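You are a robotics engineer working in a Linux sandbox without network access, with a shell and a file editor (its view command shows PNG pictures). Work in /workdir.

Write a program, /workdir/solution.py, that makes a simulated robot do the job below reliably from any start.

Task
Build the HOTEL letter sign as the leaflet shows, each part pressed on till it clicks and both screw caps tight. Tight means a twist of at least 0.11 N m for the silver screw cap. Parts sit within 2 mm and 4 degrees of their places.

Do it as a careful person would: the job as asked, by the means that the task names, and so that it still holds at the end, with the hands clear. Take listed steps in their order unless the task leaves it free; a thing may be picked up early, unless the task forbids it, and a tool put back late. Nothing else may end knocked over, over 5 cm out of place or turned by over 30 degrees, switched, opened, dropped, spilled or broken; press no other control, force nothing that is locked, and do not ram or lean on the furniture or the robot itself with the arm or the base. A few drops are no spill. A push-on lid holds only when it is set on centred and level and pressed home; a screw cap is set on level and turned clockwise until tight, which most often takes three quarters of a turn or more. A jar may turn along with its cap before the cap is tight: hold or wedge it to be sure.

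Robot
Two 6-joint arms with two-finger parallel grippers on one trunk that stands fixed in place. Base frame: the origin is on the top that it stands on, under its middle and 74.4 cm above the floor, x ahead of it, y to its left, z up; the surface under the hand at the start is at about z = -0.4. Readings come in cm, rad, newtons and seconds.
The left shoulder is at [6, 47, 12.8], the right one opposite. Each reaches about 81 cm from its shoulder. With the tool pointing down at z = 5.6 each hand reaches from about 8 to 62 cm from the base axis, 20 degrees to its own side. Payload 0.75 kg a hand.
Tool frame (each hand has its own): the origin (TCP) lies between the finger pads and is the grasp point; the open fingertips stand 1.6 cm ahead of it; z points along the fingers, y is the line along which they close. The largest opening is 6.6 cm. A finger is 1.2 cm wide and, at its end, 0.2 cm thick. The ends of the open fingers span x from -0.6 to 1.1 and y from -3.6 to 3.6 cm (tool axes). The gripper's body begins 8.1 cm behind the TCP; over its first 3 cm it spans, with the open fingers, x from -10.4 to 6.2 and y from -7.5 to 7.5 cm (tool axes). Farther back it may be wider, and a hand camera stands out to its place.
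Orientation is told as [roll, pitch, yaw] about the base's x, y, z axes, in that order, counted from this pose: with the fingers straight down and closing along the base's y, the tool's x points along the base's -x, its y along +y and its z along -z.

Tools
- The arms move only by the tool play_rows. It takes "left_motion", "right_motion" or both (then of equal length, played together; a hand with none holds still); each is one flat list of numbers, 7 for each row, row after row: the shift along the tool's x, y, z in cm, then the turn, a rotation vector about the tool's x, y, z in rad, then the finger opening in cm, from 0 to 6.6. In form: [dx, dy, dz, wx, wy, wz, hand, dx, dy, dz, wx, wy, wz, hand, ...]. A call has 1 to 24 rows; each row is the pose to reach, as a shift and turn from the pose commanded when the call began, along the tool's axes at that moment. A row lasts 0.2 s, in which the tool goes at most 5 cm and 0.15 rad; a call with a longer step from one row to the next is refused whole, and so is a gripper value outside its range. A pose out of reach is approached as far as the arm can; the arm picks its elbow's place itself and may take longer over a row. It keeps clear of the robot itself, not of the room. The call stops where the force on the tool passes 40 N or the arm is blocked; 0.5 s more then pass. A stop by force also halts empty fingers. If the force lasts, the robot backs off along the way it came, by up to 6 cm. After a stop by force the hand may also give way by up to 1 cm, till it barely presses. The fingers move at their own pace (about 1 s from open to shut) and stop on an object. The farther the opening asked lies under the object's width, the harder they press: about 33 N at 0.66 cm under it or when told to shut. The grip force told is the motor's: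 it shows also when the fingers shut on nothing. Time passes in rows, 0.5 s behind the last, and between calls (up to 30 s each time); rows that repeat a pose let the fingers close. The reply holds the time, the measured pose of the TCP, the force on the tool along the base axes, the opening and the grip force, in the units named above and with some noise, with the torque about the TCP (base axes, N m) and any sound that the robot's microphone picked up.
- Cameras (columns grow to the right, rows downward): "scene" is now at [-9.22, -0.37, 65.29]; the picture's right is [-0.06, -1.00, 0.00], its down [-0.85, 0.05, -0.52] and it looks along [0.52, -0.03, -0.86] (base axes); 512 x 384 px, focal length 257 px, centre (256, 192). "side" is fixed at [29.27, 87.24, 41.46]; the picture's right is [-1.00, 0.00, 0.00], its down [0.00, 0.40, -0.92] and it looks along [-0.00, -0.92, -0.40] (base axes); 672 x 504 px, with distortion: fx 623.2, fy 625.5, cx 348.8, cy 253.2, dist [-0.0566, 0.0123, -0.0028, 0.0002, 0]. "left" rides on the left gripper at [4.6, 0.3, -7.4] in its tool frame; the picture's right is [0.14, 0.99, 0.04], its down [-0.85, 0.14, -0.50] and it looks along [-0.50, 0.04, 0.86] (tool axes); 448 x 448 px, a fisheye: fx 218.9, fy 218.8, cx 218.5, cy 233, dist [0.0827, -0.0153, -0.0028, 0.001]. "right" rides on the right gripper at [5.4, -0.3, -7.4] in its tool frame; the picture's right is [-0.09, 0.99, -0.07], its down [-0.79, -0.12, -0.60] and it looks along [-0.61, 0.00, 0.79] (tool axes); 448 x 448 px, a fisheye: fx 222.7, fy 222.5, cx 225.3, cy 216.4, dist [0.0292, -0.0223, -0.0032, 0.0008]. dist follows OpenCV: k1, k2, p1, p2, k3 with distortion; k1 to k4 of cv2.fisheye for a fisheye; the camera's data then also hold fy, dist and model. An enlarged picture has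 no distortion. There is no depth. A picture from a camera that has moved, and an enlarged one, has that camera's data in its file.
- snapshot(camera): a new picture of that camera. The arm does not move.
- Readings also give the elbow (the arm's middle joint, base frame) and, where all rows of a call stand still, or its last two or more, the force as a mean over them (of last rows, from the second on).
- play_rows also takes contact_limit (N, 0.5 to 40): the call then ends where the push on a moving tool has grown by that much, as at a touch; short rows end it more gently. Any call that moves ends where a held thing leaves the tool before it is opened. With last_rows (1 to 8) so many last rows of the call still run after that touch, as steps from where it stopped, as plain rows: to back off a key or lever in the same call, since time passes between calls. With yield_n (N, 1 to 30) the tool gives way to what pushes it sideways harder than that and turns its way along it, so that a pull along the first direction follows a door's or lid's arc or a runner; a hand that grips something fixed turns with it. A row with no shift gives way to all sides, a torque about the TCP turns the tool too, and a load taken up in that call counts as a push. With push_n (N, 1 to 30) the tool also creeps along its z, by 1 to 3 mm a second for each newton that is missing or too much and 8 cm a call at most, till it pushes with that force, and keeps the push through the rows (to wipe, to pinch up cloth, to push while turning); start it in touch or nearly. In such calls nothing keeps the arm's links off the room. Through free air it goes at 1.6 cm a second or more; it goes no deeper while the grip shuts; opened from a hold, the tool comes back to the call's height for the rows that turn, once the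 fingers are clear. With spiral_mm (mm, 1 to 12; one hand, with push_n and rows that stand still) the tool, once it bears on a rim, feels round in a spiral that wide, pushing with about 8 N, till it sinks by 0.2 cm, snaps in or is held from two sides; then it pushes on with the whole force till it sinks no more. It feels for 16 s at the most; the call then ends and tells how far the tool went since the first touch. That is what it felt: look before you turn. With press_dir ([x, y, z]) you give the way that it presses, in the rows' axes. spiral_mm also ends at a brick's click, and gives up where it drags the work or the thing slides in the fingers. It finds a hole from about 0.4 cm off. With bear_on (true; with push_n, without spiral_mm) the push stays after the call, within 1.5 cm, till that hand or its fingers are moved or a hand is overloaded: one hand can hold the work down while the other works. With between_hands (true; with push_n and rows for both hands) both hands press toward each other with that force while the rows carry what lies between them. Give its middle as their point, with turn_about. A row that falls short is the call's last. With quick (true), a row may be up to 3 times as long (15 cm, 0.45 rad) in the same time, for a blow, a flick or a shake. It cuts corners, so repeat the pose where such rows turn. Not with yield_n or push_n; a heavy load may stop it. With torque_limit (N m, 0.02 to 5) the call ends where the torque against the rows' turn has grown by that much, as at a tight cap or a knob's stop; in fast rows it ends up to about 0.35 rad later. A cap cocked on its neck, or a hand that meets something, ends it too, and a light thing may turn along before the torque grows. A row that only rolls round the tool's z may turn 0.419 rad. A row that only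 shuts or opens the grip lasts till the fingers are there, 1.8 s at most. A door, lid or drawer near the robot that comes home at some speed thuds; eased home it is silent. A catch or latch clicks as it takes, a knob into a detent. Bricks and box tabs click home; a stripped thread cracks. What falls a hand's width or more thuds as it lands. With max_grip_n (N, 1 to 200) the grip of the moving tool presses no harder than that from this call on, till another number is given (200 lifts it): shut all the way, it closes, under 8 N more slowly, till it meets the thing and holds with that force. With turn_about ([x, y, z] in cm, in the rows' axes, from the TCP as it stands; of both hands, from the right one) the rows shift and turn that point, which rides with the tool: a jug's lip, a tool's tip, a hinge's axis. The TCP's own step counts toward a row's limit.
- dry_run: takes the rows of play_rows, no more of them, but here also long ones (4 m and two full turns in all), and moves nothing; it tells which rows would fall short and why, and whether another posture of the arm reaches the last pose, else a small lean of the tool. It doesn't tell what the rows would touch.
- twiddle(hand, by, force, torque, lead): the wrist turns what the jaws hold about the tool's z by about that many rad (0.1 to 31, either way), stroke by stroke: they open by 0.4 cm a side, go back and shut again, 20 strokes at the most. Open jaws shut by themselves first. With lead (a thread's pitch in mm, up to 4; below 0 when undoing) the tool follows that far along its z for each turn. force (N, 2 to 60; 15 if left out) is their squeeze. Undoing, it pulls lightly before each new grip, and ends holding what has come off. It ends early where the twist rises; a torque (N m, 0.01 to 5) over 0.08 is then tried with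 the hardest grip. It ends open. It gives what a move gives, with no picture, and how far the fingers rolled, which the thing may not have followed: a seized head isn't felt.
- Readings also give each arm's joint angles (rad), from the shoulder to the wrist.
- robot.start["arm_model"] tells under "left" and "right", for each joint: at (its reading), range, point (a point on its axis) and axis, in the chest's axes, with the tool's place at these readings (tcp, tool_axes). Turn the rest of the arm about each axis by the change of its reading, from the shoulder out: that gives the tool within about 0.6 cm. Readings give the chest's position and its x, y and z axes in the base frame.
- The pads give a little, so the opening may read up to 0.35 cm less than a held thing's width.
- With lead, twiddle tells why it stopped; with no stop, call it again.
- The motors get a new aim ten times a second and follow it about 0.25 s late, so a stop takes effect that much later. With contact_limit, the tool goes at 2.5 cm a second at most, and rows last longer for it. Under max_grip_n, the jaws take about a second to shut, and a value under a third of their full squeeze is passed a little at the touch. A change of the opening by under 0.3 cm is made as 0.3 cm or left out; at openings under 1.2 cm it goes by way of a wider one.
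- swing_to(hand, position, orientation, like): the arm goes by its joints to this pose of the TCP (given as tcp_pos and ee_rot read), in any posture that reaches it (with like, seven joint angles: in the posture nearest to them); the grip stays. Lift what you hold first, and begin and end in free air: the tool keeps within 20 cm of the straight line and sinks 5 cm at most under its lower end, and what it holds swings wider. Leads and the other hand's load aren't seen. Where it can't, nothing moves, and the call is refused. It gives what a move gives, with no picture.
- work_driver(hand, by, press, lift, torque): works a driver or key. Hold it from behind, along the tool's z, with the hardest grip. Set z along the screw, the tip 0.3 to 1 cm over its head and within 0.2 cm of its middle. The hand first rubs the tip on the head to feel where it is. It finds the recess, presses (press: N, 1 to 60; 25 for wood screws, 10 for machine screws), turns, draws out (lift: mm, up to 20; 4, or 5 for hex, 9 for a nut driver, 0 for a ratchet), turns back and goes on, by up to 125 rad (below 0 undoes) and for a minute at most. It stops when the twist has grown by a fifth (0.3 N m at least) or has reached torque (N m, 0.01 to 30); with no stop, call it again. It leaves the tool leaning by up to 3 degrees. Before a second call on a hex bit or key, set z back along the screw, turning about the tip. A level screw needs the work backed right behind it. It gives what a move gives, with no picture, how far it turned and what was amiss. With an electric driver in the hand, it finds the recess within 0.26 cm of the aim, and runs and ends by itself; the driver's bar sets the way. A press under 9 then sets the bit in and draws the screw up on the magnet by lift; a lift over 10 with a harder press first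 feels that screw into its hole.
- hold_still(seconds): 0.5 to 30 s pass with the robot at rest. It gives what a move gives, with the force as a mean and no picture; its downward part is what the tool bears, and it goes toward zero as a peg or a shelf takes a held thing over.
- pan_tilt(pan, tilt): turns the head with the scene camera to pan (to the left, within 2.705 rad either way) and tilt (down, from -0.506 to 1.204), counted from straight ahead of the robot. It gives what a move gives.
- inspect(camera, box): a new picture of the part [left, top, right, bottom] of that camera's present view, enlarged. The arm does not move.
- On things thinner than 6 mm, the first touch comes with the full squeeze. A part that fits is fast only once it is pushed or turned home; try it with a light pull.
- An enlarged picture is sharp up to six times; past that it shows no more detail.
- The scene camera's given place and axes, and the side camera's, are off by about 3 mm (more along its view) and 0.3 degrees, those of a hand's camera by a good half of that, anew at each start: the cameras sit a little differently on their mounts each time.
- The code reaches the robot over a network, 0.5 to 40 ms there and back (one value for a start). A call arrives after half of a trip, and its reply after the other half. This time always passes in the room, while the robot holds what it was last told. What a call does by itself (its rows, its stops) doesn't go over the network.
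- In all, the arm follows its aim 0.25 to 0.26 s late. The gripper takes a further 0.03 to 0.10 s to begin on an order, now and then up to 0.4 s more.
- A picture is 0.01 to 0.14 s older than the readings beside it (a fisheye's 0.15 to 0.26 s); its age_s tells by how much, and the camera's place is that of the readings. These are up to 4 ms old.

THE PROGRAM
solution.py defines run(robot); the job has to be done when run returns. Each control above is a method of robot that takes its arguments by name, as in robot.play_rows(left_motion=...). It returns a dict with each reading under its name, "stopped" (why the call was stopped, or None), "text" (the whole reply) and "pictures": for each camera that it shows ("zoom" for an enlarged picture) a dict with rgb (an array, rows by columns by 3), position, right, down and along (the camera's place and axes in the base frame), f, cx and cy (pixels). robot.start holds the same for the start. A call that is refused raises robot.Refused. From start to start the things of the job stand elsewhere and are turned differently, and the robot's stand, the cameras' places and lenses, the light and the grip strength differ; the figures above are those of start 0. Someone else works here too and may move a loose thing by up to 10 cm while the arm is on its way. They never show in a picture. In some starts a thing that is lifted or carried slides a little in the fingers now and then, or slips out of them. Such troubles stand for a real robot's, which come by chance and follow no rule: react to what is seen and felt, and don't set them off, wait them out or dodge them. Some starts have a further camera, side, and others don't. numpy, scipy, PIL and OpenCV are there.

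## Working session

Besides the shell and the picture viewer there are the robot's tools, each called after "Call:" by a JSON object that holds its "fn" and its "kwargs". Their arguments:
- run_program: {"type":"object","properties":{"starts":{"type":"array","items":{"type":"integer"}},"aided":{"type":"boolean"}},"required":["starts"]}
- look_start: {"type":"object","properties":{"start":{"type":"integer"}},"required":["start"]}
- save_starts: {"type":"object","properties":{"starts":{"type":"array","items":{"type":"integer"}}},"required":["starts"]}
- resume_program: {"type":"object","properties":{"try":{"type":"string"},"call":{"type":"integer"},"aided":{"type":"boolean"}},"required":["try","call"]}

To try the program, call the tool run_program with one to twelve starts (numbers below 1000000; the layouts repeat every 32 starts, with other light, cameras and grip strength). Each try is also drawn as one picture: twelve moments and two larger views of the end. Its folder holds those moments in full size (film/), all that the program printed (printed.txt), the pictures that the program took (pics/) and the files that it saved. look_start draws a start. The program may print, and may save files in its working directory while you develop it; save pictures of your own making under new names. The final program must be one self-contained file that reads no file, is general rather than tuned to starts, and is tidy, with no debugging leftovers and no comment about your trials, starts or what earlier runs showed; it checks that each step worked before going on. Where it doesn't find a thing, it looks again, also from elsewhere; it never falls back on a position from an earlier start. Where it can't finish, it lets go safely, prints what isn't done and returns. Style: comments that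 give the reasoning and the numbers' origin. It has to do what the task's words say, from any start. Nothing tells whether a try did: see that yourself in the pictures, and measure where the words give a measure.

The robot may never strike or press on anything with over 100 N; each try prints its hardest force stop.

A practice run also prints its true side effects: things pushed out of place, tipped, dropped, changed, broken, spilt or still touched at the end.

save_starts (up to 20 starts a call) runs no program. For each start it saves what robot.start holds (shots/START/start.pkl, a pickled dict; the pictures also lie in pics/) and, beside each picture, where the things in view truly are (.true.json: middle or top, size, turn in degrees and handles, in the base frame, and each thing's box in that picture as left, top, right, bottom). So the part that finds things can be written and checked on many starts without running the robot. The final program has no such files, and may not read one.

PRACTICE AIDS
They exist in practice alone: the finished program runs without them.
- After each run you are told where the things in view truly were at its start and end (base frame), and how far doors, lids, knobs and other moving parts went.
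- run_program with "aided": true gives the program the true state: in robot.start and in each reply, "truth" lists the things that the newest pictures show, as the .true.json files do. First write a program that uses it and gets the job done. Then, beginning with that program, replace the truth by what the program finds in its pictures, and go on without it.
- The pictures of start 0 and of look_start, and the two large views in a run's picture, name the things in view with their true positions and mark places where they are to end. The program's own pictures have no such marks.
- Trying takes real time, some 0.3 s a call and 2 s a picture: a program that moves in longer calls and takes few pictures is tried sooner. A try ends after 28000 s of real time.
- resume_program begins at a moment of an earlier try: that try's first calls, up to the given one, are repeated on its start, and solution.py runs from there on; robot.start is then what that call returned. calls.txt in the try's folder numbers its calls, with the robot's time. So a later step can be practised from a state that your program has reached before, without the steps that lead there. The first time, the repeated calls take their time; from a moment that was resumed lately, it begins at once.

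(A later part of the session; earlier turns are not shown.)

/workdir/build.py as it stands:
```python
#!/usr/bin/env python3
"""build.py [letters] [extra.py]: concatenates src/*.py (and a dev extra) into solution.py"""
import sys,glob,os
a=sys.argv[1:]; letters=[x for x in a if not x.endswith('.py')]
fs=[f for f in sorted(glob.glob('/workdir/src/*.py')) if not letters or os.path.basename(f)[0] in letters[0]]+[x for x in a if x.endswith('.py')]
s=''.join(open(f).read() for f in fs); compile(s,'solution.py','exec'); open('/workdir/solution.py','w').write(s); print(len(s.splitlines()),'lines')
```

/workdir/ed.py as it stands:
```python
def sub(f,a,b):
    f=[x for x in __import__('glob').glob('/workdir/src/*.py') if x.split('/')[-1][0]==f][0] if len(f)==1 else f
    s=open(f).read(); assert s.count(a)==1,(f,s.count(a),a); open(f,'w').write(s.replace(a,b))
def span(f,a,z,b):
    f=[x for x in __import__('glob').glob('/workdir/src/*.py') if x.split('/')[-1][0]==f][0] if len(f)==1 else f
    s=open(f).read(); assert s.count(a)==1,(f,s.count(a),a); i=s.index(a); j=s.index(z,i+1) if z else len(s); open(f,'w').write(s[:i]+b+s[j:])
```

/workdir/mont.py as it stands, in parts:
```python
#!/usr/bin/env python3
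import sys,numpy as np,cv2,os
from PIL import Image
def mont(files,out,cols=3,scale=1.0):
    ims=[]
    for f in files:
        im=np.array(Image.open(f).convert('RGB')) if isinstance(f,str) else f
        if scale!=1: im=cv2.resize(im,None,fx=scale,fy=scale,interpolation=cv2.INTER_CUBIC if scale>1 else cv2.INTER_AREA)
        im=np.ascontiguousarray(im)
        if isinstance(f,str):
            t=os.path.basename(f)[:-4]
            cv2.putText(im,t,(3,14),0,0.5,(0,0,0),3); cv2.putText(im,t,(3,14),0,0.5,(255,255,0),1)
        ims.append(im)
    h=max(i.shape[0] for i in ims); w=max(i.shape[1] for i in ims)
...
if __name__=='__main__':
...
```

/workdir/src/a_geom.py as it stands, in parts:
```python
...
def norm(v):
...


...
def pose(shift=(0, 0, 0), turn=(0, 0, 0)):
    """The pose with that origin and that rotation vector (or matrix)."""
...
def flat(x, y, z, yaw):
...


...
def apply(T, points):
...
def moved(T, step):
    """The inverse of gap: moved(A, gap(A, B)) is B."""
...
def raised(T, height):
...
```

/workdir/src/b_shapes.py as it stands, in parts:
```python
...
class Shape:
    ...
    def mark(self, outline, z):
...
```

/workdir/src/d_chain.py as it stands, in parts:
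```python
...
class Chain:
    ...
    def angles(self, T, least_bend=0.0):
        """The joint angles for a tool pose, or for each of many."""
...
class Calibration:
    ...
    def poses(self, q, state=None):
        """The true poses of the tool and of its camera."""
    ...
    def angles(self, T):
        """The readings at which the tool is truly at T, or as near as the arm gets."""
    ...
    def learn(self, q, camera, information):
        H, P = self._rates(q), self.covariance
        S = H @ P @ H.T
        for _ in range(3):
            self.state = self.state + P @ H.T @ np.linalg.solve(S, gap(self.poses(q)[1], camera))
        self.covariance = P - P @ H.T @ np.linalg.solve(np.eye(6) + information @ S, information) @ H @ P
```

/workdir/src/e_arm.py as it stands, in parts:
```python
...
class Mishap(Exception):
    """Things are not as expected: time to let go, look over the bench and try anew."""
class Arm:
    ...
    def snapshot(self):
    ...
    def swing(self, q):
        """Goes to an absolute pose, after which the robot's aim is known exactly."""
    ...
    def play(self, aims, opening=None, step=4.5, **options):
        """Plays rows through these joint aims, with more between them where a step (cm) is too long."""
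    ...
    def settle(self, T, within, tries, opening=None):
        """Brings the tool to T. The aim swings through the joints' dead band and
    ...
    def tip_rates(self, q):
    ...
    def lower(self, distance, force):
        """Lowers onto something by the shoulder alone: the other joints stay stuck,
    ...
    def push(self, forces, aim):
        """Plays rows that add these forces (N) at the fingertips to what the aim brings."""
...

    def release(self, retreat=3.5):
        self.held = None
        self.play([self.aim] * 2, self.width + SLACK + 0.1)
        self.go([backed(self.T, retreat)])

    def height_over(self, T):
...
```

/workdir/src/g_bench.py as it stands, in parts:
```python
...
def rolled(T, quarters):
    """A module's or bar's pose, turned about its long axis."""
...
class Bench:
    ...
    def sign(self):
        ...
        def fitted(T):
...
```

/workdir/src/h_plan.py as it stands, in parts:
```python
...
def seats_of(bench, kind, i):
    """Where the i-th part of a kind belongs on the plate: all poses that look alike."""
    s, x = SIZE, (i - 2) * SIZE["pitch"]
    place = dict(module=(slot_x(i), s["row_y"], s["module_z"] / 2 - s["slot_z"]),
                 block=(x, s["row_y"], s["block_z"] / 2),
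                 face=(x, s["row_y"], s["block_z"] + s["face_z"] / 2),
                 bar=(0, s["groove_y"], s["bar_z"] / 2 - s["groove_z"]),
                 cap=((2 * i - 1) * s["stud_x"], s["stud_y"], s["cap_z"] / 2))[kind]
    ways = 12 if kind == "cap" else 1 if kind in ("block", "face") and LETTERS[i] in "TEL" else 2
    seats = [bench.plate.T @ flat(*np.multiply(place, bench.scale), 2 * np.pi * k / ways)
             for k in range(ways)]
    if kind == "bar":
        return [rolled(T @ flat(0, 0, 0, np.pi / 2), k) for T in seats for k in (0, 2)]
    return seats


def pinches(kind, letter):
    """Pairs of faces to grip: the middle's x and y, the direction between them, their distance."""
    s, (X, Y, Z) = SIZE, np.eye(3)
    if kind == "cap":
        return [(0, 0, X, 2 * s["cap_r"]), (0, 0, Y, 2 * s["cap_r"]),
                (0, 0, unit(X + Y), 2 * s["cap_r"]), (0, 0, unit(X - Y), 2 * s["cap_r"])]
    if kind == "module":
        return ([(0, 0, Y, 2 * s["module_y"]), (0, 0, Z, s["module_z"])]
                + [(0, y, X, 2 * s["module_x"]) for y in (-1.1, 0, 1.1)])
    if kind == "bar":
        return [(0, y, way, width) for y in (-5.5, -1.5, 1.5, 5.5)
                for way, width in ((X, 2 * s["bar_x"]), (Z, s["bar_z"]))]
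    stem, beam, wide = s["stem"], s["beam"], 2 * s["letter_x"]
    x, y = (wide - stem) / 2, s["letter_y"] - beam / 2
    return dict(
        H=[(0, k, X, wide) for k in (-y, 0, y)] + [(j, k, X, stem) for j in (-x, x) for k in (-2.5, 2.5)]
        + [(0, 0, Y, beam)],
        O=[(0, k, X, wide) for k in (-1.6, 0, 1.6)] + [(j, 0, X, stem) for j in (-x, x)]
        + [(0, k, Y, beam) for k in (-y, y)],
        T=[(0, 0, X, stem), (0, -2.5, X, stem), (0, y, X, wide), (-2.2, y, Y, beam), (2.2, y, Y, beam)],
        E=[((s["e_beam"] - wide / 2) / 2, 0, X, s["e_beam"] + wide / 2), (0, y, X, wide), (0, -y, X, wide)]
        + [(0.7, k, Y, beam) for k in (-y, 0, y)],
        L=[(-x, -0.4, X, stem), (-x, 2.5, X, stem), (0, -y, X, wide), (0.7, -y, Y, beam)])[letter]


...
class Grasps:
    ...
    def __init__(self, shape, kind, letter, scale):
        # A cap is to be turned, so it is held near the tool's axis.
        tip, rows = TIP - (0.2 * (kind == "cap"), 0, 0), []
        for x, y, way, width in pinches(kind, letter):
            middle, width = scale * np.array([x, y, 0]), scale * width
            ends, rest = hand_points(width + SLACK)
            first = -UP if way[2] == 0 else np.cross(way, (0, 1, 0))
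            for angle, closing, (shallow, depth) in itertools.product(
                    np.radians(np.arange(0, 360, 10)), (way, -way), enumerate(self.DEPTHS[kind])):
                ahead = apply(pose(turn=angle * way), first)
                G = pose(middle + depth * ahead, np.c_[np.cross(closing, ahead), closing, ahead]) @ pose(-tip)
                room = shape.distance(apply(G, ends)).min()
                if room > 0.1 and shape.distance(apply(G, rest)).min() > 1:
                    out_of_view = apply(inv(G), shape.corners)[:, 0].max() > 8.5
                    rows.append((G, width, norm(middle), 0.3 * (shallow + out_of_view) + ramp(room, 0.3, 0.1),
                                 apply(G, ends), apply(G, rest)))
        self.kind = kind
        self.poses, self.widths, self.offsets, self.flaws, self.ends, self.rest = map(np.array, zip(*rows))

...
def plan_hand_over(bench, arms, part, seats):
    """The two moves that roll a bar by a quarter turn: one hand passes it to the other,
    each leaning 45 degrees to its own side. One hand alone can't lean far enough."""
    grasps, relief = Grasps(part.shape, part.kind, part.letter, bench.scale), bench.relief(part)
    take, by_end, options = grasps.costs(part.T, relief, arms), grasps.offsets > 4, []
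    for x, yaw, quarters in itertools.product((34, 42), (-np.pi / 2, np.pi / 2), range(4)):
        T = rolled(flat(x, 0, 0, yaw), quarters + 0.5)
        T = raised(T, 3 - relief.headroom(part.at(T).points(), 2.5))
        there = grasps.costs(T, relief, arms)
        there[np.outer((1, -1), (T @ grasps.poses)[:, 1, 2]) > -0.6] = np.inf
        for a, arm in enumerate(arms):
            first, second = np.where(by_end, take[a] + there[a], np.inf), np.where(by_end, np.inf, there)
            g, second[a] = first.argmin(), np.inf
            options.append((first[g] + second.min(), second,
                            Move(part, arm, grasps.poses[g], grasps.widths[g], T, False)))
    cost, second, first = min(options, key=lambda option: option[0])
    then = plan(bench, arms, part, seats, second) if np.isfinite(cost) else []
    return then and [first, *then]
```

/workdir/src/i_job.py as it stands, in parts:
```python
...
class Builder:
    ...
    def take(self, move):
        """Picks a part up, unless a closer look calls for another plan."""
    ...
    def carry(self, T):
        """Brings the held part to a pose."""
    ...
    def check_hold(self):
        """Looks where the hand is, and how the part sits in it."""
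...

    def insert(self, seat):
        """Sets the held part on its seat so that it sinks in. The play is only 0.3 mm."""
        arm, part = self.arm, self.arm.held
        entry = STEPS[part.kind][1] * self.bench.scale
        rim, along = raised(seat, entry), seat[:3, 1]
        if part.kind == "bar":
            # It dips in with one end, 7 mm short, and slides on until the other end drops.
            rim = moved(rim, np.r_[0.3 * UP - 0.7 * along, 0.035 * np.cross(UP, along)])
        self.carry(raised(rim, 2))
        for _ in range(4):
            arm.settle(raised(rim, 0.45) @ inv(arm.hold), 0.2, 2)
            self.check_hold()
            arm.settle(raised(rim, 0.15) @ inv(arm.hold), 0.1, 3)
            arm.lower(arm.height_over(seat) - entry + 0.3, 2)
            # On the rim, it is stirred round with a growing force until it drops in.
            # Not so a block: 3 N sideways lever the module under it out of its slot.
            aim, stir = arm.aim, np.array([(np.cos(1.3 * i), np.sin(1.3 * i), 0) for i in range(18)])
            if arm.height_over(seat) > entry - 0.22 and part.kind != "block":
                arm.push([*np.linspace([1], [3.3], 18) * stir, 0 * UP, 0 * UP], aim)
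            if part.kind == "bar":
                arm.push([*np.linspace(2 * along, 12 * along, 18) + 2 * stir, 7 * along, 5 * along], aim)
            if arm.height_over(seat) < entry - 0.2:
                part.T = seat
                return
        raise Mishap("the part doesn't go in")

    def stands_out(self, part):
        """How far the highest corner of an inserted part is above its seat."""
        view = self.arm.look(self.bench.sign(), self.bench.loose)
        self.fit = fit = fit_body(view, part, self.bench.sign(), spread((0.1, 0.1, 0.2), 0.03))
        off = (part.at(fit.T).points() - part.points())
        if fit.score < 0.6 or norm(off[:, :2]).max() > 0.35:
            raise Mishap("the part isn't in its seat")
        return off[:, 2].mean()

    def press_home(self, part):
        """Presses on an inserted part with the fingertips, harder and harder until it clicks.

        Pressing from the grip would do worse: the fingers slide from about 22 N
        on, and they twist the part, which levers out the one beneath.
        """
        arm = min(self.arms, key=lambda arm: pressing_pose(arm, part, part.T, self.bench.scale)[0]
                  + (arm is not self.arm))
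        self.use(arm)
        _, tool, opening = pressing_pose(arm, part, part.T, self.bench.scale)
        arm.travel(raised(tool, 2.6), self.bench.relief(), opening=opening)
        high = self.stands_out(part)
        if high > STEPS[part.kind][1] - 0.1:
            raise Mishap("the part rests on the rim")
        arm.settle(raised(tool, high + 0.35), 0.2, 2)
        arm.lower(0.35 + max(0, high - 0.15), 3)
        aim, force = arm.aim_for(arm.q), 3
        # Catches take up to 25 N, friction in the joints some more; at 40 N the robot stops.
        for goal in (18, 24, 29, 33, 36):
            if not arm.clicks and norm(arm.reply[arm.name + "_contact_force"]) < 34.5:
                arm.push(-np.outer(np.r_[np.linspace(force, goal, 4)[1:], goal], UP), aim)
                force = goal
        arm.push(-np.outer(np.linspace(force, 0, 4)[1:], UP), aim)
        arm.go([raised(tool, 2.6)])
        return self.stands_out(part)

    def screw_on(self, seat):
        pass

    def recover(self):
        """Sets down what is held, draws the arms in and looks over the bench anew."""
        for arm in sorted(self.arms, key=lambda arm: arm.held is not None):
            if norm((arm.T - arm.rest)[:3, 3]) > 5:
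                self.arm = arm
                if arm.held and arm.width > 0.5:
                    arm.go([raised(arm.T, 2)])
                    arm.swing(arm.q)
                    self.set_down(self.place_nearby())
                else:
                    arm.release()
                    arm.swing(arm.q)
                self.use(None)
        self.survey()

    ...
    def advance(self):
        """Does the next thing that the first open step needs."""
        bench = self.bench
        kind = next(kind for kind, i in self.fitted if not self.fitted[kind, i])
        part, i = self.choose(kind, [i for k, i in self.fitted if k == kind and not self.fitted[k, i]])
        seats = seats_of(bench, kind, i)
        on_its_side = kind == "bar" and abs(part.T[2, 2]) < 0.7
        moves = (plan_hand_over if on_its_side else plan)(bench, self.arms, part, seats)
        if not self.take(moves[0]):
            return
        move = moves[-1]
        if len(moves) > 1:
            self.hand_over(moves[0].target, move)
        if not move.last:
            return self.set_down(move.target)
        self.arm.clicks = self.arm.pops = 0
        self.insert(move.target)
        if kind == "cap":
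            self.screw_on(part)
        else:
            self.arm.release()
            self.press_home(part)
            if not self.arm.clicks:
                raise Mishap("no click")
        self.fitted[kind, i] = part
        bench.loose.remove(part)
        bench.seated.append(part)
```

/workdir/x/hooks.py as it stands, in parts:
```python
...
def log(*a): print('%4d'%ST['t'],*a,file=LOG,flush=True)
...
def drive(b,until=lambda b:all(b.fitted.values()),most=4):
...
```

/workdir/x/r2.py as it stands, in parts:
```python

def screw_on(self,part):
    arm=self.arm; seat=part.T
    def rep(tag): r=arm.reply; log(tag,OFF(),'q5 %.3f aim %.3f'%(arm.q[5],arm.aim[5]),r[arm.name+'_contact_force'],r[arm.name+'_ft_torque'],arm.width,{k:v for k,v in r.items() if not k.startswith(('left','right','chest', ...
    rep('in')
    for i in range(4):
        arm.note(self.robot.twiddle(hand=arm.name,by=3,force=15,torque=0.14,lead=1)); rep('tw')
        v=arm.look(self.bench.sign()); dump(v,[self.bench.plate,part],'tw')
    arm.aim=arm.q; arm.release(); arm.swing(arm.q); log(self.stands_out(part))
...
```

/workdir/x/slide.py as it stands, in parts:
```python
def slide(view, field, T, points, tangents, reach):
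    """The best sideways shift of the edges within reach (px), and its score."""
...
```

Call:
{"fn": "resume_program", "kwargs": {"try": "014_start1", "call": 49}}

```text
start 1: the program ran to its end; ended at 68 s after 6 calls; force stops 0; side effects: light bar is still touched; picture: runs/016_start1/film.png
truly, at the start (base frame, cm): grey light module middle [50.1, 25.4, 1.0], turned 109.0 degrees; grey light module middle [41.7, 15.7, 1.0], turned -76.0 degrees; grey light module middle [46.6, 7.0, 1.0], turned -76.0 degrees; grey light module middle [47.0, 13.5, 1.0], turned -95.0 degrees; grey light module middle [49.9, -8.5, 1.0], turned -135.0 degrees; white letter h block middle [40.9, 2.6, 1.7], turned -53.0 degrees; white letter o block middle [41.4, -6.1, 1.7], turned -73.0 degrees; white letter t block middle [43.6, 30.6, 1.7], turned 82.0 degrees; white letter e block middle [37.0, 22.4, 1.7], turned 176.0 degrees; white letter l block middle [40.5, 9.2, 1.7], turned -95.0 degrees; yellow letter h face middle [38.0, -15.2, 0.9], turned 9.0 degrees; yellow letter o face middle [44.9, -39.7, 0.9], turned -69.0 degrees; yellow letter t face middle [42.3, -31.2, 0.9], turned 108.0 degrees; yellow letter e face middle [41.6, -24.4, 0.9], turned 102.0 degrees; yellow letter l face middle [25.5, -39.8, 0.9], turned -62.0 degrees; red light bar middle [51.2, -21.4, 1.0], turned -94.0 degrees
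truly, at the end (base frame, cm): grey light module middle [50.1, 25.4, 1.0], turned 110.0 degrees; grey light module middle [41.7, 15.7, 1.0], turned -78.0 degrees; grey light module middle [46.6, 7.0, 1.0], turned -78.0 degrees; grey light module middle [47.0, 13.5, 1.0], turned -97.0 degrees; grey light module middle [49.9, -8.5, 1.0], turned -136.0 degrees; white letter h block middle [40.9, 2.6, 1.7], turned -53.0 degrees; white letter o block middle [41.4, -6.1, 1.7], turned -73.0 degrees; white letter t block middle [43.6, 30.6, 1.7], turned 82.0 degrees; white letter e block middle [37.0, 22.4, 1.7], turned 176.0 degrees; white letter l block middle [40.5, 9.2, 1.7], turned -95.0 degrees; yellow letter h face middle [38.0, -15.2, 0.9], turned 9.0 degrees; yellow letter o face middle [44.9, -39.7, 0.9], turned -69.0 degrees; yellow letter t face middle [42.3, -31.2, 0.9], turned 108.0 degrees; yellow letter e face middle [41.6, -24.4, 0.9], turned 102.0 degrees; yellow letter l face middle [25.5, -39.8, 0.9], turned -62.0 degrees; red light bar middle [33.6, -0.5, 7.6], turned -1.0 degrees
```

```bash
cd /workdir && python3 mont.py v/a.png 3 0.9 runs/016_start1/z?.png
```

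```text
(no output)
```

View /workdir/v/a.png

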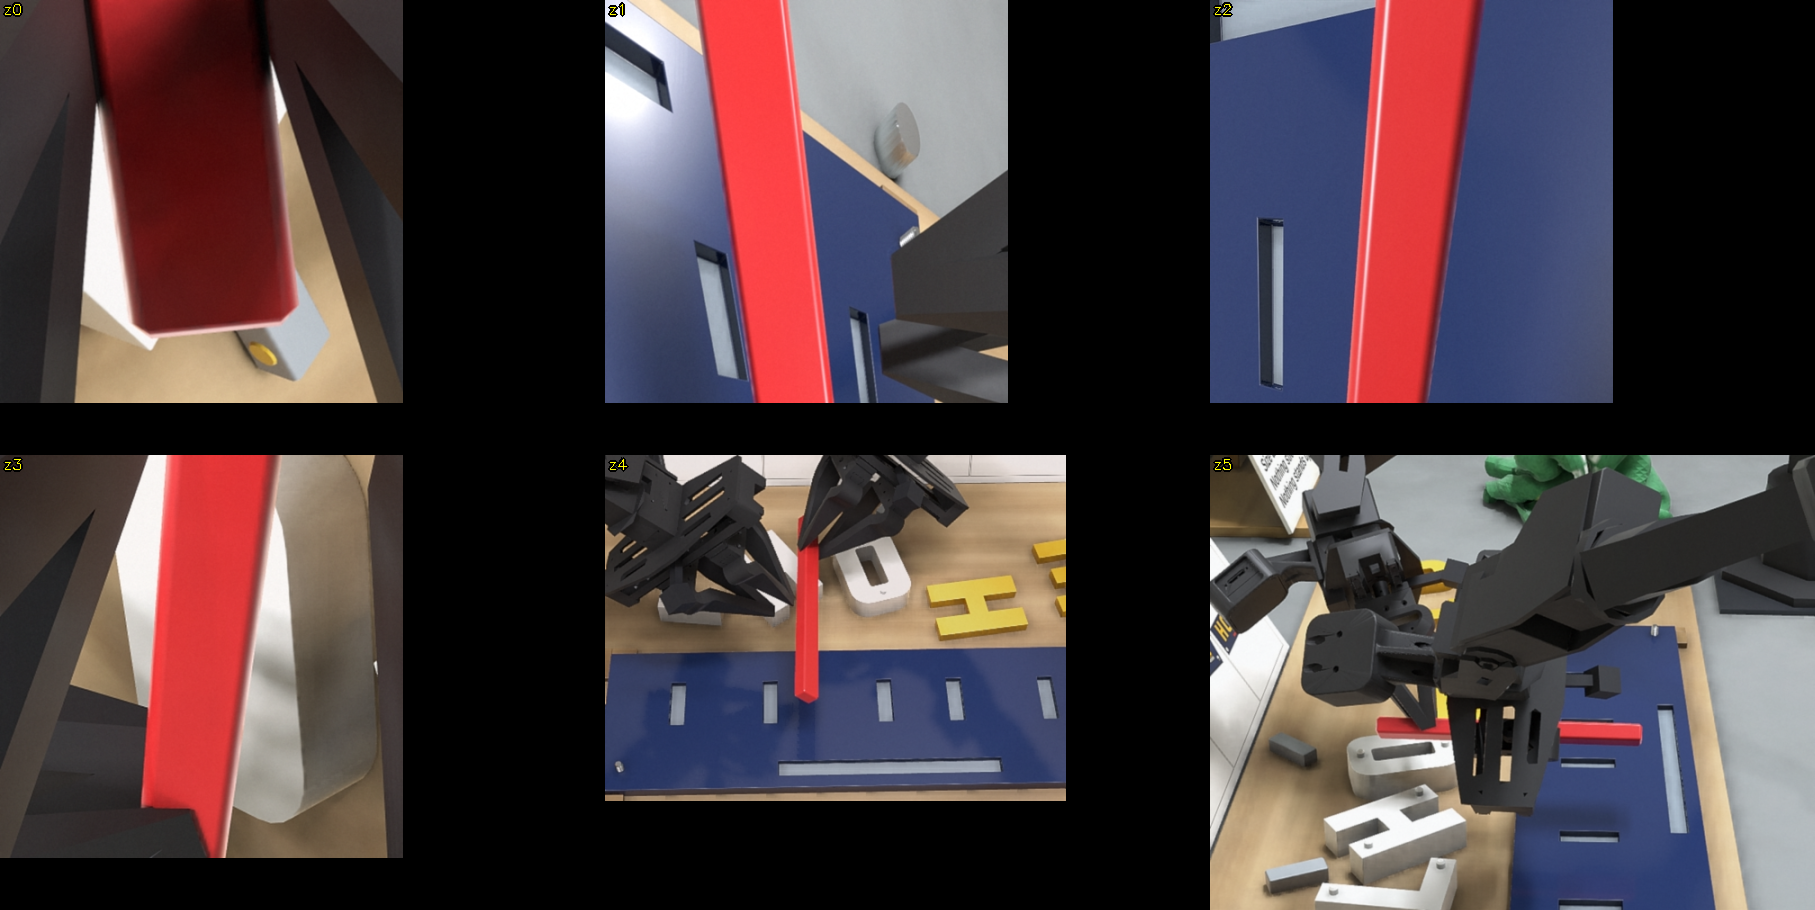

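```bash
cd /workdir && cat > solution.py <<'E'
import numpy as np,cv2
def run(robot):
    h='left'; r=robot.hold_still(seconds=.5); q0=r[h+'_joint angles'][-1]; a=0; hi=0
    print(r['text'])
    for i in range(26):
        if q0+a>2.7:
            robot.play_rows(left_motion=[0,0,0,0,0,0,3.2]); 
            robot.play_rows(left_motion=sum([[0,0,0,0,0,-.4*k,3.2] for k in range(1,13)],[]),turn_about=[.15,0,0]); a-=4.8
            robot.play_rows(left_motion=[0,0,0,0,0,0,0])
        r=robot.play_rows(left_motion=sum([[0,0,0.004*k,0,0,.1*k,0] for k in range(1,5)],[]),turn_about=[.15,0,0]); a+=.4
        lag=q0+a-r[h+'_joint angles'][-1]
        print('%.1f lag %.3f'%(.4*i+.4,lag),r[h+'_ft_torque'][2],r[h+'_tcp_pos'][2],r[h+'_contact_force'][2],r[h+'_gripper_width'],r[h+'_grasp_force'],r.get('heard') or '',r['stopped'] or '')
E
```

```text
(no output)
```

Call:
{"fn": "resume_program", "kwargs": {"try": "014_start0", "call": 95}}

```text
start 0: the program ran to its end; ended at 168 s after 33 calls; force stops 0; side effects: standoff is still touched; picture: runs/017_start0/film.png
truly, at the start (base frame, cm): grey light module middle [46.6, 34.3, 1.0], turned -18.0 degrees; grey light module middle [42.9, 20.0, 1.1], turned -127.0 degrees; grey light module middle [44.8, 12.8, 1.0], turned 153.0 degrees; grey light module middle [44.3, 6.9, 1.0], turned -95.0 degrees; grey light module middle [45.4, -1.7, 1.0], turned -111.0 degrees; white letter h block middle [38.3, -3.4, 1.7], turned 92.0 degrees; white letter o block middle [32.5, 23.4, 1.7], turned 166.0 degrees; white letter t block middle [37.3, 38.5, 0.8], turned -76.0 degrees; white letter e block middle [36.1, 5.5, 1.7], turned 102.0 degrees; white letter l block middle [36.2, 14.1, 1.7], turned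 -54.0 degrees; yellow letter h face middle [37.9, -42.2, 0.5], turned -175.0 degrees; yellow letter o face middle [38.3, -11.6, 0.9], turned -89.0 degrees; yellow letter t face middle [24.0, -34.4, 0.9], turned -59.0 degrees; yellow letter e face middle [28.6, -42.5, 0.5], turned 111.0 degrees; yellow letter l face middle [42.5, -21.4, 0.9], turned 94.0 degrees; red light bar middle [48.6, -16.6, 1.2], turned 91.0 degrees
truly, at the end (base frame, cm): grey light module middle [46.5, 34.5, 1.0], turned -19.0 degrees; grey light module middle [42.8, 20.3, 1.1], turned -127.0 degrees; grey light module middle [44.6, 13.0, 1.0], turned 154.0 degrees; grey light module middle [44.1, 7.1, 1.0], turned -95.0 degrees; grey light module middle [45.2, -1.5, 1.0], turned -110.0 degrees; white letter h block middle [38.1, -3.1, 1.7], turned 91.0 degrees; white letter o block middle [32.4, 23.6, 1.7], turned 165.0 degrees; white letter t block middle [37.3, 38.5, 0.8], turned -76.0 degrees; white letter e block middle [35.9, 5.7, 1.7], turned 102.0 degrees; white letter l block middle [36.1, 14.4, 1.7], turned -54.0 degrees; yellow letter h face middle [37.8, -42.0, 0.5], turned -173.0 degrees; yellow letter o face middle [38.1, -11.4, 0.9], turned -89.0 degrees; yellow letter t face middle [23.8, -34.2, 0.9], turned -59.0 degrees; yellow letter e face middle [28.5, -42.3, 0.5], turned 113.0 degrees; yellow letter l face middle [42.2, -21.2, 0.9], turned 93.0 degrees; red light bar middle [19.5, -3.2, 1.9], turned 95.0 degrees
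t: 123.8
left_tcp_pos: [18.42, 17.89, 4.22]
left_ee_rot: [-0.014, 0.014, -1.178]
left_contact_force: [0.9, -3.9, -0.6]
left_mean force: [1.53, -3.42, -0.61]
left_ft_torque: [-0.23, 0.14, 0.0]
left_gripper_width: 1.96
left_grasp_force: 33.5
left_joint angles: [1.159, 0.07, 0.0, 2.15, 0.016, 0.937, -0.03]
left_elbow: [9.21, 39.6, 42.3]
right_tcp_pos: [25.39, -47.27, 25.78]
right_ee_rot: [-0.023, 0.005, -0.009]
right_contact_force: [2.1, -0.2, 2.0]
right_mean force: [1.81, 0.19, 1.87]
right_ft_torque: [0.05, -0.05, 0.01]
right_gripper_width: 6.59
right_grasp_force: 0.0
right_joint angles: [0.01, -0.538, 0.0, 1.97, -0.023, 1.714, 0.016]
right_elbow: [-4.19, -47.11, 41.6]
chest position: [-0.01, -0.01, 12.81]
chest axes: [[1.0, 0.0, 0.0], [0.0, 1.0, 0.0], [0.0, 0.0, 1.0]]
head pan, tilt: [0.0, 1.002]
0.4 lag 0.794 0.06 4.21 -1.5 1.96 32.9  
0.8 lag 1.587 0.06 4.21 1.6 1.96 33.2  
1.2 lag 2.390 0.03 4.2 4.8 1.96 32.3  
1.6 lag 3.186 0.05 4.19 5.8 1.96 32.6  
2.0 lag 3.981 0.08 4.18 3.9 1.95 33.0  
2.4 lag 4.791 0.04 4.17 3.7 1.95 33.4  
2.8 lag 5.583 0.07 4.15 2.0 1.95 33.4  
3.2 lag -3.201 0.05 3.92 0.0 1.97 33.0  
3.6 lag -2.399 0.07 3.92 -0.7 1.97 32.8  
4.0 lag -1.614 0.04 3.91 1.0 1.97 33.3  
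4.4 lag -0.804 0.07 3.92 -0.3 1.96 32.8  
4.8 lag -0.013 0.07 3.92 0.0 1.96 33.2  
5.2 lag 0.782 0.04 3.93 0.1 1.96 32.1  
5.6 lag 1.580 0.1 3.92 0.3 1.96 33.7  
6.0 lag 2.381 0.03 3.9 4.8 1.96 32.9  
6.4 lag 3.183 0.0 3.89 3.8 1.96 32.7  
6.8 lag 3.979 0.08 3.89 4.9 1.96 33.6  
7.2 lag 4.787 0.06 3.87 5.0 1.96 33.1  
7.6 lag 5.580 0.05 3.85 5.4 1.96 32.9  
8.0 lag -3.206 0.01 3.63 -0.2 1.88 32.7  
8.4 lag -2.403 0.06 3.61 -0.2 1.86 33.6  
8.8 lag -1.610 0.06 3.64 0.1 1.86 33.3  
9.2 lag -0.812 0.07 3.64 -1.0 1.86 33.0  
9.6 lag -0.016 0.05 3.64 0.2 1.86 33.0  
10.0 lag 0.782 0.06 3.62 -0.6 1.88 33.5  
10.4 lag 1.583 0.02 3.62 -0.1 1.88 33.4
```

```bash
cd /workdir && cat > solution.py <<'E'
import numpy as np,cv2
def run(robot):
    h='left'; r=robot.hold_still(seconds=.5); Q=lambda r:-r[h+'_joint angles'][-1]; q0=Q(r); a=0; tot=0
    p=robot.snapshot(camera='side')['pictures']['side']; d=np.array([17.8,17.6,2.2])-p['position']; z=d@p['along']; u=p['cx']+p['f']*(d@p['right'])/z; v=p['cy']+p['f']*(d@p['down'])/z
    def shot(n):
        cv2.imwrite('z%02d.png'%n,np.uint8(robot.inspect(camera='side',box=[u-40,v-30,u+40,v+30])['pictures']['zoom']['rgb'])[100:400,180:500,::-1])
        cv2.imwrite('y%02d.png'%n,np.uint8(robot.inspect(camera='left',box=[175,130,285,240])['pictures']['zoom']['rgb'])[...,::-1])
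    shot(0)
    for i in range(34):
        if q0+a>2.1:
            robot.play_rows(left_motion=[0,0,-.15,0,0,0,0,0,0,-.15,0,0,0,3.2]); 
            robot.play_rows(left_motion=sum([[0,0,0,0,0,-.4*k,3.2] for k in range(1,7)],[]),turn_about=[.15,0,0]); a-=2.4
            shot(i)
            robot.play_rows(left_motion=[0,0,0,0,0,0,0,0,0,.12,0,0,0,0])
        r=robot.play_rows(left_motion=sum([[0,0,0.002*k,0,0,.1*k,0] for k in range(1,9)],[]),turn_about=[.15,0,0]); a+=.8
        lag=q0+a-Q(r)
        print('%.1f lag %.3f'%(.8*i+.8,lag),r[h+'_ft_torque'][2],r[h+'_tcp_pos'][2],r[h+'_contact_force'][2],r[h+'_gripper_width'],r.get('heard') or '',r['stopped'] or '')
E
```

```text
(no output)
```

Call:
{"fn": "resume_program", "kwargs": {"try": "014_start0", "call": 95}}

```text
start 0: the program ran to its end; ended at 243 s after 93 calls; force stops 1, the hardest at 51 N; side effects: the hand isn't clear of standoff; picture: runs/018_start0/film.png
truly, at the start (base frame, cm): grey light module middle [46.6, 34.3, 1.0], turned -18.0 degrees; grey light module middle [42.9, 20.0, 1.1], turned -127.0 degrees; grey light module middle [44.8, 12.8, 1.0], turned 153.0 degrees; grey light module middle [44.3, 6.9, 1.0], turned -95.0 degrees; grey light module middle [45.4, -1.7, 1.0], turned -111.0 degrees; white letter h block middle [38.3, -3.4, 1.7], turned 92.0 degrees; white letter o block middle [32.5, 23.4, 1.7], turned 166.0 degrees; white letter t block middle [37.3, 38.5, 0.8], turned -76.0 degrees; white letter e block middle [36.1, 5.5, 1.7], turned 102.0 degrees; white letter l block middle [36.2, 14.1, 1.7], turned -54.0 degrees; yellow letter h face middle [37.9, -42.2, 0.5], turned -175.0 degrees; yellow letter o face middle [38.3, -11.6, 0.9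], turned -89.0 degrees; yellow letter t face middle [24.0, -34.4, 0.9], turned -59.0 degrees; yellow letter e face middle [28.6, -42.5, 0.5], turned 111.0 degrees; yellow letter l face middle [42.5, -21.4, 0.9], turned 94.0 degrees; red light bar middle [48.6, -16.6, 1.2], turned 91.0 degrees
truly, at the end (base frame, cm): grey light module middle [45.7, 35.1, 1.0], turned -17.0 degrees; grey light module middle [42.0, 20.8, 1.1], turned -127.0 degrees; grey light module middle [43.9, 13.6, 1.0], turned 154.0 degrees; grey light module middle [43.5, 7.7, 1.0], turned -98.0 degrees; grey light module middle [44.6, -0.9, 1.0], turned -113.0 degrees; white letter h block middle [37.5, -2.6, 1.7], turned 92.0 degrees; white letter o block middle [31.6, 24.2, 1.7], turned 166.0 degrees; white letter t block middle [37.3, 38.5, 0.8], turned -76.0 degrees; white letter e block middle [35.2, 6.2, 1.7], turned 102.0 degrees; white letter l block middle [35.3, 14.9, 1.7], turned -53.0 degrees; yellow letter h face middle [37.5, -41.5, 0.5], turned -173.0 degrees; yellow letter o face middle [37.6, -10.8, 0.9], turned -89.0 degrees; yellow letter t face middle [23.5, -33.7, 0.9], turned -59.0 degrees; yellow letter e face middle [28.3, -42.1, 0.5], turned 116.0 degrees; yellow letter l face middle [41.8, -20.6, 0.9], turned 94.0 degrees; red light bar middle [18.9, -2.9, 1.9], turned 95.0 degrees
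0.8 lag 0.013 0.07 4.21 -2.3 1.96  
1.6 lag 0.017 0.07 4.19 2.5 1.96  
2.4 lag 0.011 0.04 4.18 -0.9 1.95  
3.2 lag 0.017 0.07 4.04 0.9 1.89  
4.0 lag 0.019 0.07 4.01 -1.1 1.88  
4.8 lag 0.020 0.11 4.02 -0.4 1.88  
5.6 lag 0.015 0.07 3.81 -0.6 1.78  
6.4 lag 0.026 0.13 3.82 -1.8 1.78  
7.2 lag 0.021 0.13 3.83 -3.3 1.78  
8.0 lag 0.008 0.06 3.75 0.8 1.96  
8.8 lag 0.019 0.06 3.75 -2.4 1.96  
9.6 lag 0.014 0.06 3.73 -0.1 1.96  
10.4 lag 0.008 0.08 3.74 -0.2 1.95  
11.2 lag 0.019 0.07 3.76 -1.4 1.95  
12.0 lag 0.014 0.09 3.73 -0.7 1.95  
12.8 lag 0.018 0.06 3.72 0.6 1.92  
13.6 lag 0.019 0.1 3.69 -1.1 1.92  
14.4 lag 0.021 0.09 3.68 -0.4 1.92  
15.2 lag 0.010 0.07 3.65 0.1 1.95  
16.0 lag 0.017 0.1 3.66 -1.6 1.95  
16.8 lag 0.014 0.04 3.65 -3.6 1.95  
17.6 lag 0.010 0.04 3.7 2.7 1.9  
18.4 lag 0.017 0.09 3.68 -1.6 1.89  
19.2 lag 0.021 0.12 3.66 -0.3 1.89  
20.0 lag 0.004 0.09 3.66 -0.2 1.96  
20.8 lag 0.019 0.11 3.64 1.2 1.96  
21.6 lag 0.016 0.08 3.64 -1.5 1.96  
22.4 lag 0.022 0.1 3.63 0.0 1.96  
23.2 lag 0.014 0.15 3.6 -0.2 1.85  
24.0 lag 0.041 0.04 3.78 0.1 0.0  stopped in row 8 (left hand): the held thing left the tool; the commanded pose is now the measured one
24.8 lag -0.198 0.07 3.83 0.4 0.0  
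25.6 lag -0.197 0.04 3.71 -0.6 0.0  
26.4 lag -0.195 0.05 3.63 -0.7 0.0  
27.2 lag -0.191 0.07 3.79 -0.3 0.0
```

```bash
cd /workdir && python3 mont.py v/a.png 5 0.7 runs/018_start0/z{00,03,09,18,33}.png runs/018_start0/y{00,03,09,18,33}.png
```

```text
(no output)
```

View /workdir/v/a.png

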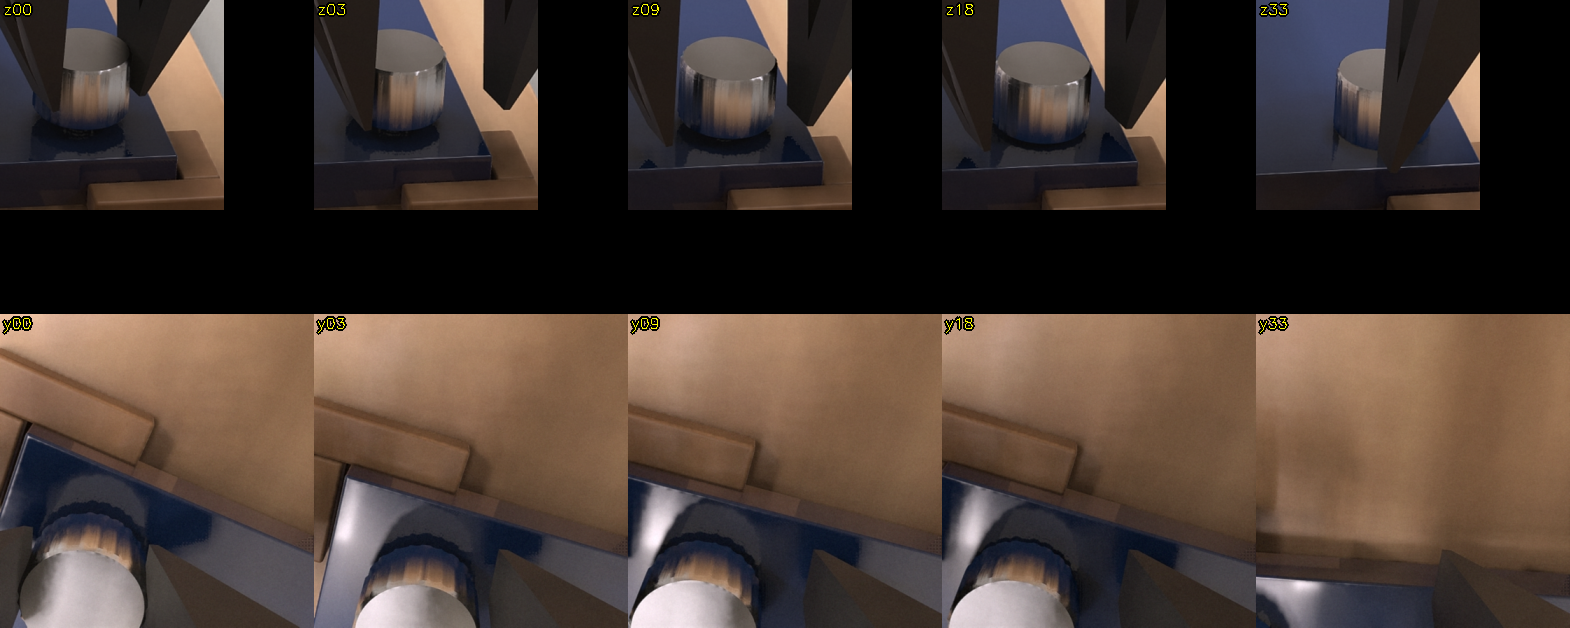

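```bash
cd /workdir
python3 - <<'E'
from ed import *
sub('h','''    if kind == "bar":
        return [rolled(T @ flat(0, 0, 0, np.pi / 2), k) for T in seats for k in (0, 2)]
    return seats
''','')
sub('h','''    seats = [bench.plate.T @ flat(*np.multiply(place, bench.scale), 2 * np.pi * k / ways)
             for k in range(ways)]''','''    return [bench.plate.T @ flat(*np.multiply(place, bench.scale), np.pi * (2 * k / ways + (kind == "bar") / 2))
            for k in range(ways)]''')
sub('h','(-5.5, -1.5, 1.5, 5.5)','(-6.2, -2.2, 2.2, 6.2)')
sub('h','(0.2 * (kind == "cap"), 0, 0)','(0.1 * (kind == "cap"), 0, 0)')
sub('h','''first, second = np.where(by_end, take[a] + there[a], np.inf), np.where(by_end, np.inf, there)''',
 '''first, second = np.where(by_end, take[a] + there[a], np.inf), np.where(wanted, there, np.inf)''')
sub('h','''    for x, yaw, quarters in itertools.product((34, 42)''','''    wanted = ~by_end & (grasps.poses[:, 2, 2] < 0.5)   # by the middle, and not from underneath
    for x, yaw, quarters in itertools.product((34, 42)''')
sub('i','''abs(part.T[2, 2]) < 0.7
''','''part.T[2, 2] < 0.7
''')
sub('e','''    def release(self''','''    def slide(self, shifts):
        """Pushes so that the fingertips, unless held up, make these level shifts."""
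        rates = self.tip_rates(self.q)[:2]
        forces = np.array(shifts)[:, :2] @ np.linalg.inv(rates / STIFFNESS @ rates.T)
        self.push(np.insert(forces, 2, 0, 1), self.aim)

    def release(self''')
span('i','''    def insert(self''','''    def stands_out''','''    def insert(self, seat):
        """Sets the held part on its seat so that it sinks in. The play is only 0.3 mm."""
        arm, part = self.arm, self.arm.held
        entry = STEPS[part.kind][1] * self.bench.scale
        rim = raised(seat, entry)
        if part.kind == "bar":
            # Too long to drop in all at once, it dips in with one corner. That slides
            # to the groove's front wall, then along it until the other end drops.
            along, front = seat[:3, 1] * np.sign(apply(inv(arm.hold), TIP)[1]), -self.bench.plate.T[:3, 1]
            rim = moved(rim, np.r_[0.2 * UP - 0.6 * along - 0.3 * front,
                                   np.cross(UP, 0.02 * along + 0.13 * front)])
        self.carry(raised(rim, 2))
        for _ in range(4):
            arm.settle(raised(rim, 0.45) @ inv(arm.hold), 0.2, 2)
            self.check_hold()
            arm.settle(raised(rim, 0.15) @ inv(arm.hold), 0.1, 3)
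            arm.lower(arm.height_over(seat) - entry + 0.3, 2)
            stir = np.array([(np.cos(1.3 * i), np.sin(1.3 * i), 0) for i in range(18)])
            if part.kind == "bar":
                arm.slide(np.linspace(0.2 * front, 1.6 * front, 8) + 0.2 * stir[:8])
                for _ in range(4):
                    arm.slide(np.linspace(0.1 * along, 0.45 * along, 5) + 0.25 * (stir[1:6] - stir[0]))
            elif arm.height_over(seat) > entry - 0.22 and part.kind != "block":
                # On the rim, it is stirred round with a growing force until it drops in.
                # Not so a block: 3 N sideways lever the module under it out of its slot.
                arm.push([*np.linspace([1], [3.3], 18) * stir, 0 * UP, 0 * UP], arm.aim)
            if arm.height_over(seat) < entry - 0.2:
                part.T = seat
                return
        raise Mishap("the part doesn't go in")

''')
span('i','''    def screw_on''','''    def recover''','''    def screw_on(self, cap):
        """Turns a cap clockwise, stroke by stroke, until it is tight."""
        arm, total = self.arm, 0

        def hand(roll):
            tool = cap.T @ pose(turn=DOWN) @ pose((0.1, 0, 0) - TIP)
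            turn = arm.calibration.angles(tool)[5] - roll
            return cap.T @ flat(0, 0, 0, turn) @ inv(cap.T) @ tool

        over = 0
        for _ in range(8):
            roll = arm.q[5]
            while roll < 2.5 and over < 14:
                step = 0.14 if total > 19 or over else 0.56
                roll, total = roll + step, total + step
                arm.go([raised(hand(roll), 0.2 * (arm.held is cap))])
                lag = arm.aim[5] - arm.q[5]
                over += lag > 0.032 or over > 0
                log('   turn %.2f lag %.3f' % (total, lag), arm.reply[arm.name + '_ft_torque'][2], arm.width, arm.reply[arm.name + '_contact_force'])
            arm.release(1)
            if over >= 14:
                break
            arm.go([raised(hand(roll), 1) for roll in (0, -2.6)])
            self.stands_out(cap)
            arm.settle(hand(-2.6), 0.1, 3)
            arm.play([arm.aim], 0)
        self.stands_out(cap)

''')
sub('i','''        for goal in (18, 24, 29, 33, 36):
            if not arm.clicks and norm(arm.reply[arm.name + "_contact_force"]) < 34.5:
                arm.push(-np.outer(np.r_[np.linspace(force, goal, 4)[1:], goal], UP), aim)
                force = goal
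        arm.push(-np.outer(np.linspace(force, 0, 4)[1:], UP), aim)
        arm.go([raised(tool, 2.6)])
''','''        try:
            for goal in (18, 24, 29, 33, 36):
                if not arm.clicks and norm(arm.reply[arm.name + "_contact_force"]) < 34.5:
                    arm.push(-np.outer(np.r_[np.linspace(force, goal, 4)[1:], goal], UP), aim)
                    force = goal
            arm.push(-np.outer(np.linspace(force, 0, 4)[1:], UP), aim)
            arm.go([raised(tool, 2.6)])
        except Mishap:
            arm.go([raised(arm.T, 2)])
            arm.swing(arm.calibration.angles(raised(tool, 2.6)))
''')
sub('i','''            if not self.arm.clicks:
''','''            if not self.arm.clicks and kind == "bar":
                part.T = rolled(part.T, 2)
                return
            if not self.arm.clicks:
''')
open('x/r2.py','w').write('''
def run(robot):
    b=Builder(robot); al=b.fitted
    for kind in('bar','cap'):
        try:
            b.fitted={k:None for k in al if k[0]==kind}; ST['mis']=0
            drive(b,lambda b:any(b.fitted.values()),most=1); b.recover()
        except Exception: log(traceback.format_exc())
''')
E
./build.py x/hooks.py x/r2.py
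```

```text
1937 lines
```

```bash
cd /workdir && python3 - <<'E'
from ed import *
sub('i','''        def hand(roll):
            tool = cap.T @ pose(turn=DOWN) @ pose((0.1, 0, 0) - TIP)
''','''        def hand(roll, tool=cap.T @ pose(turn=DOWN) @ pose((0.1, 0, 0) - TIP)):
''')
sub('i','''            roll = arm.q[5]
''','''            roll, tool = arm.q[5], arm.T
''')
sub('i','''raised(hand(roll), 0.2 * (arm.held is cap))''','''hand(roll, tool)''')
sub('i','''                for _ in range(4):
                    arm.slide(''','''                for _ in range(3):
                    arm.slide(''')
E
./build.py x/hooks.py x/r2.py
```

```text
1936 lines
```

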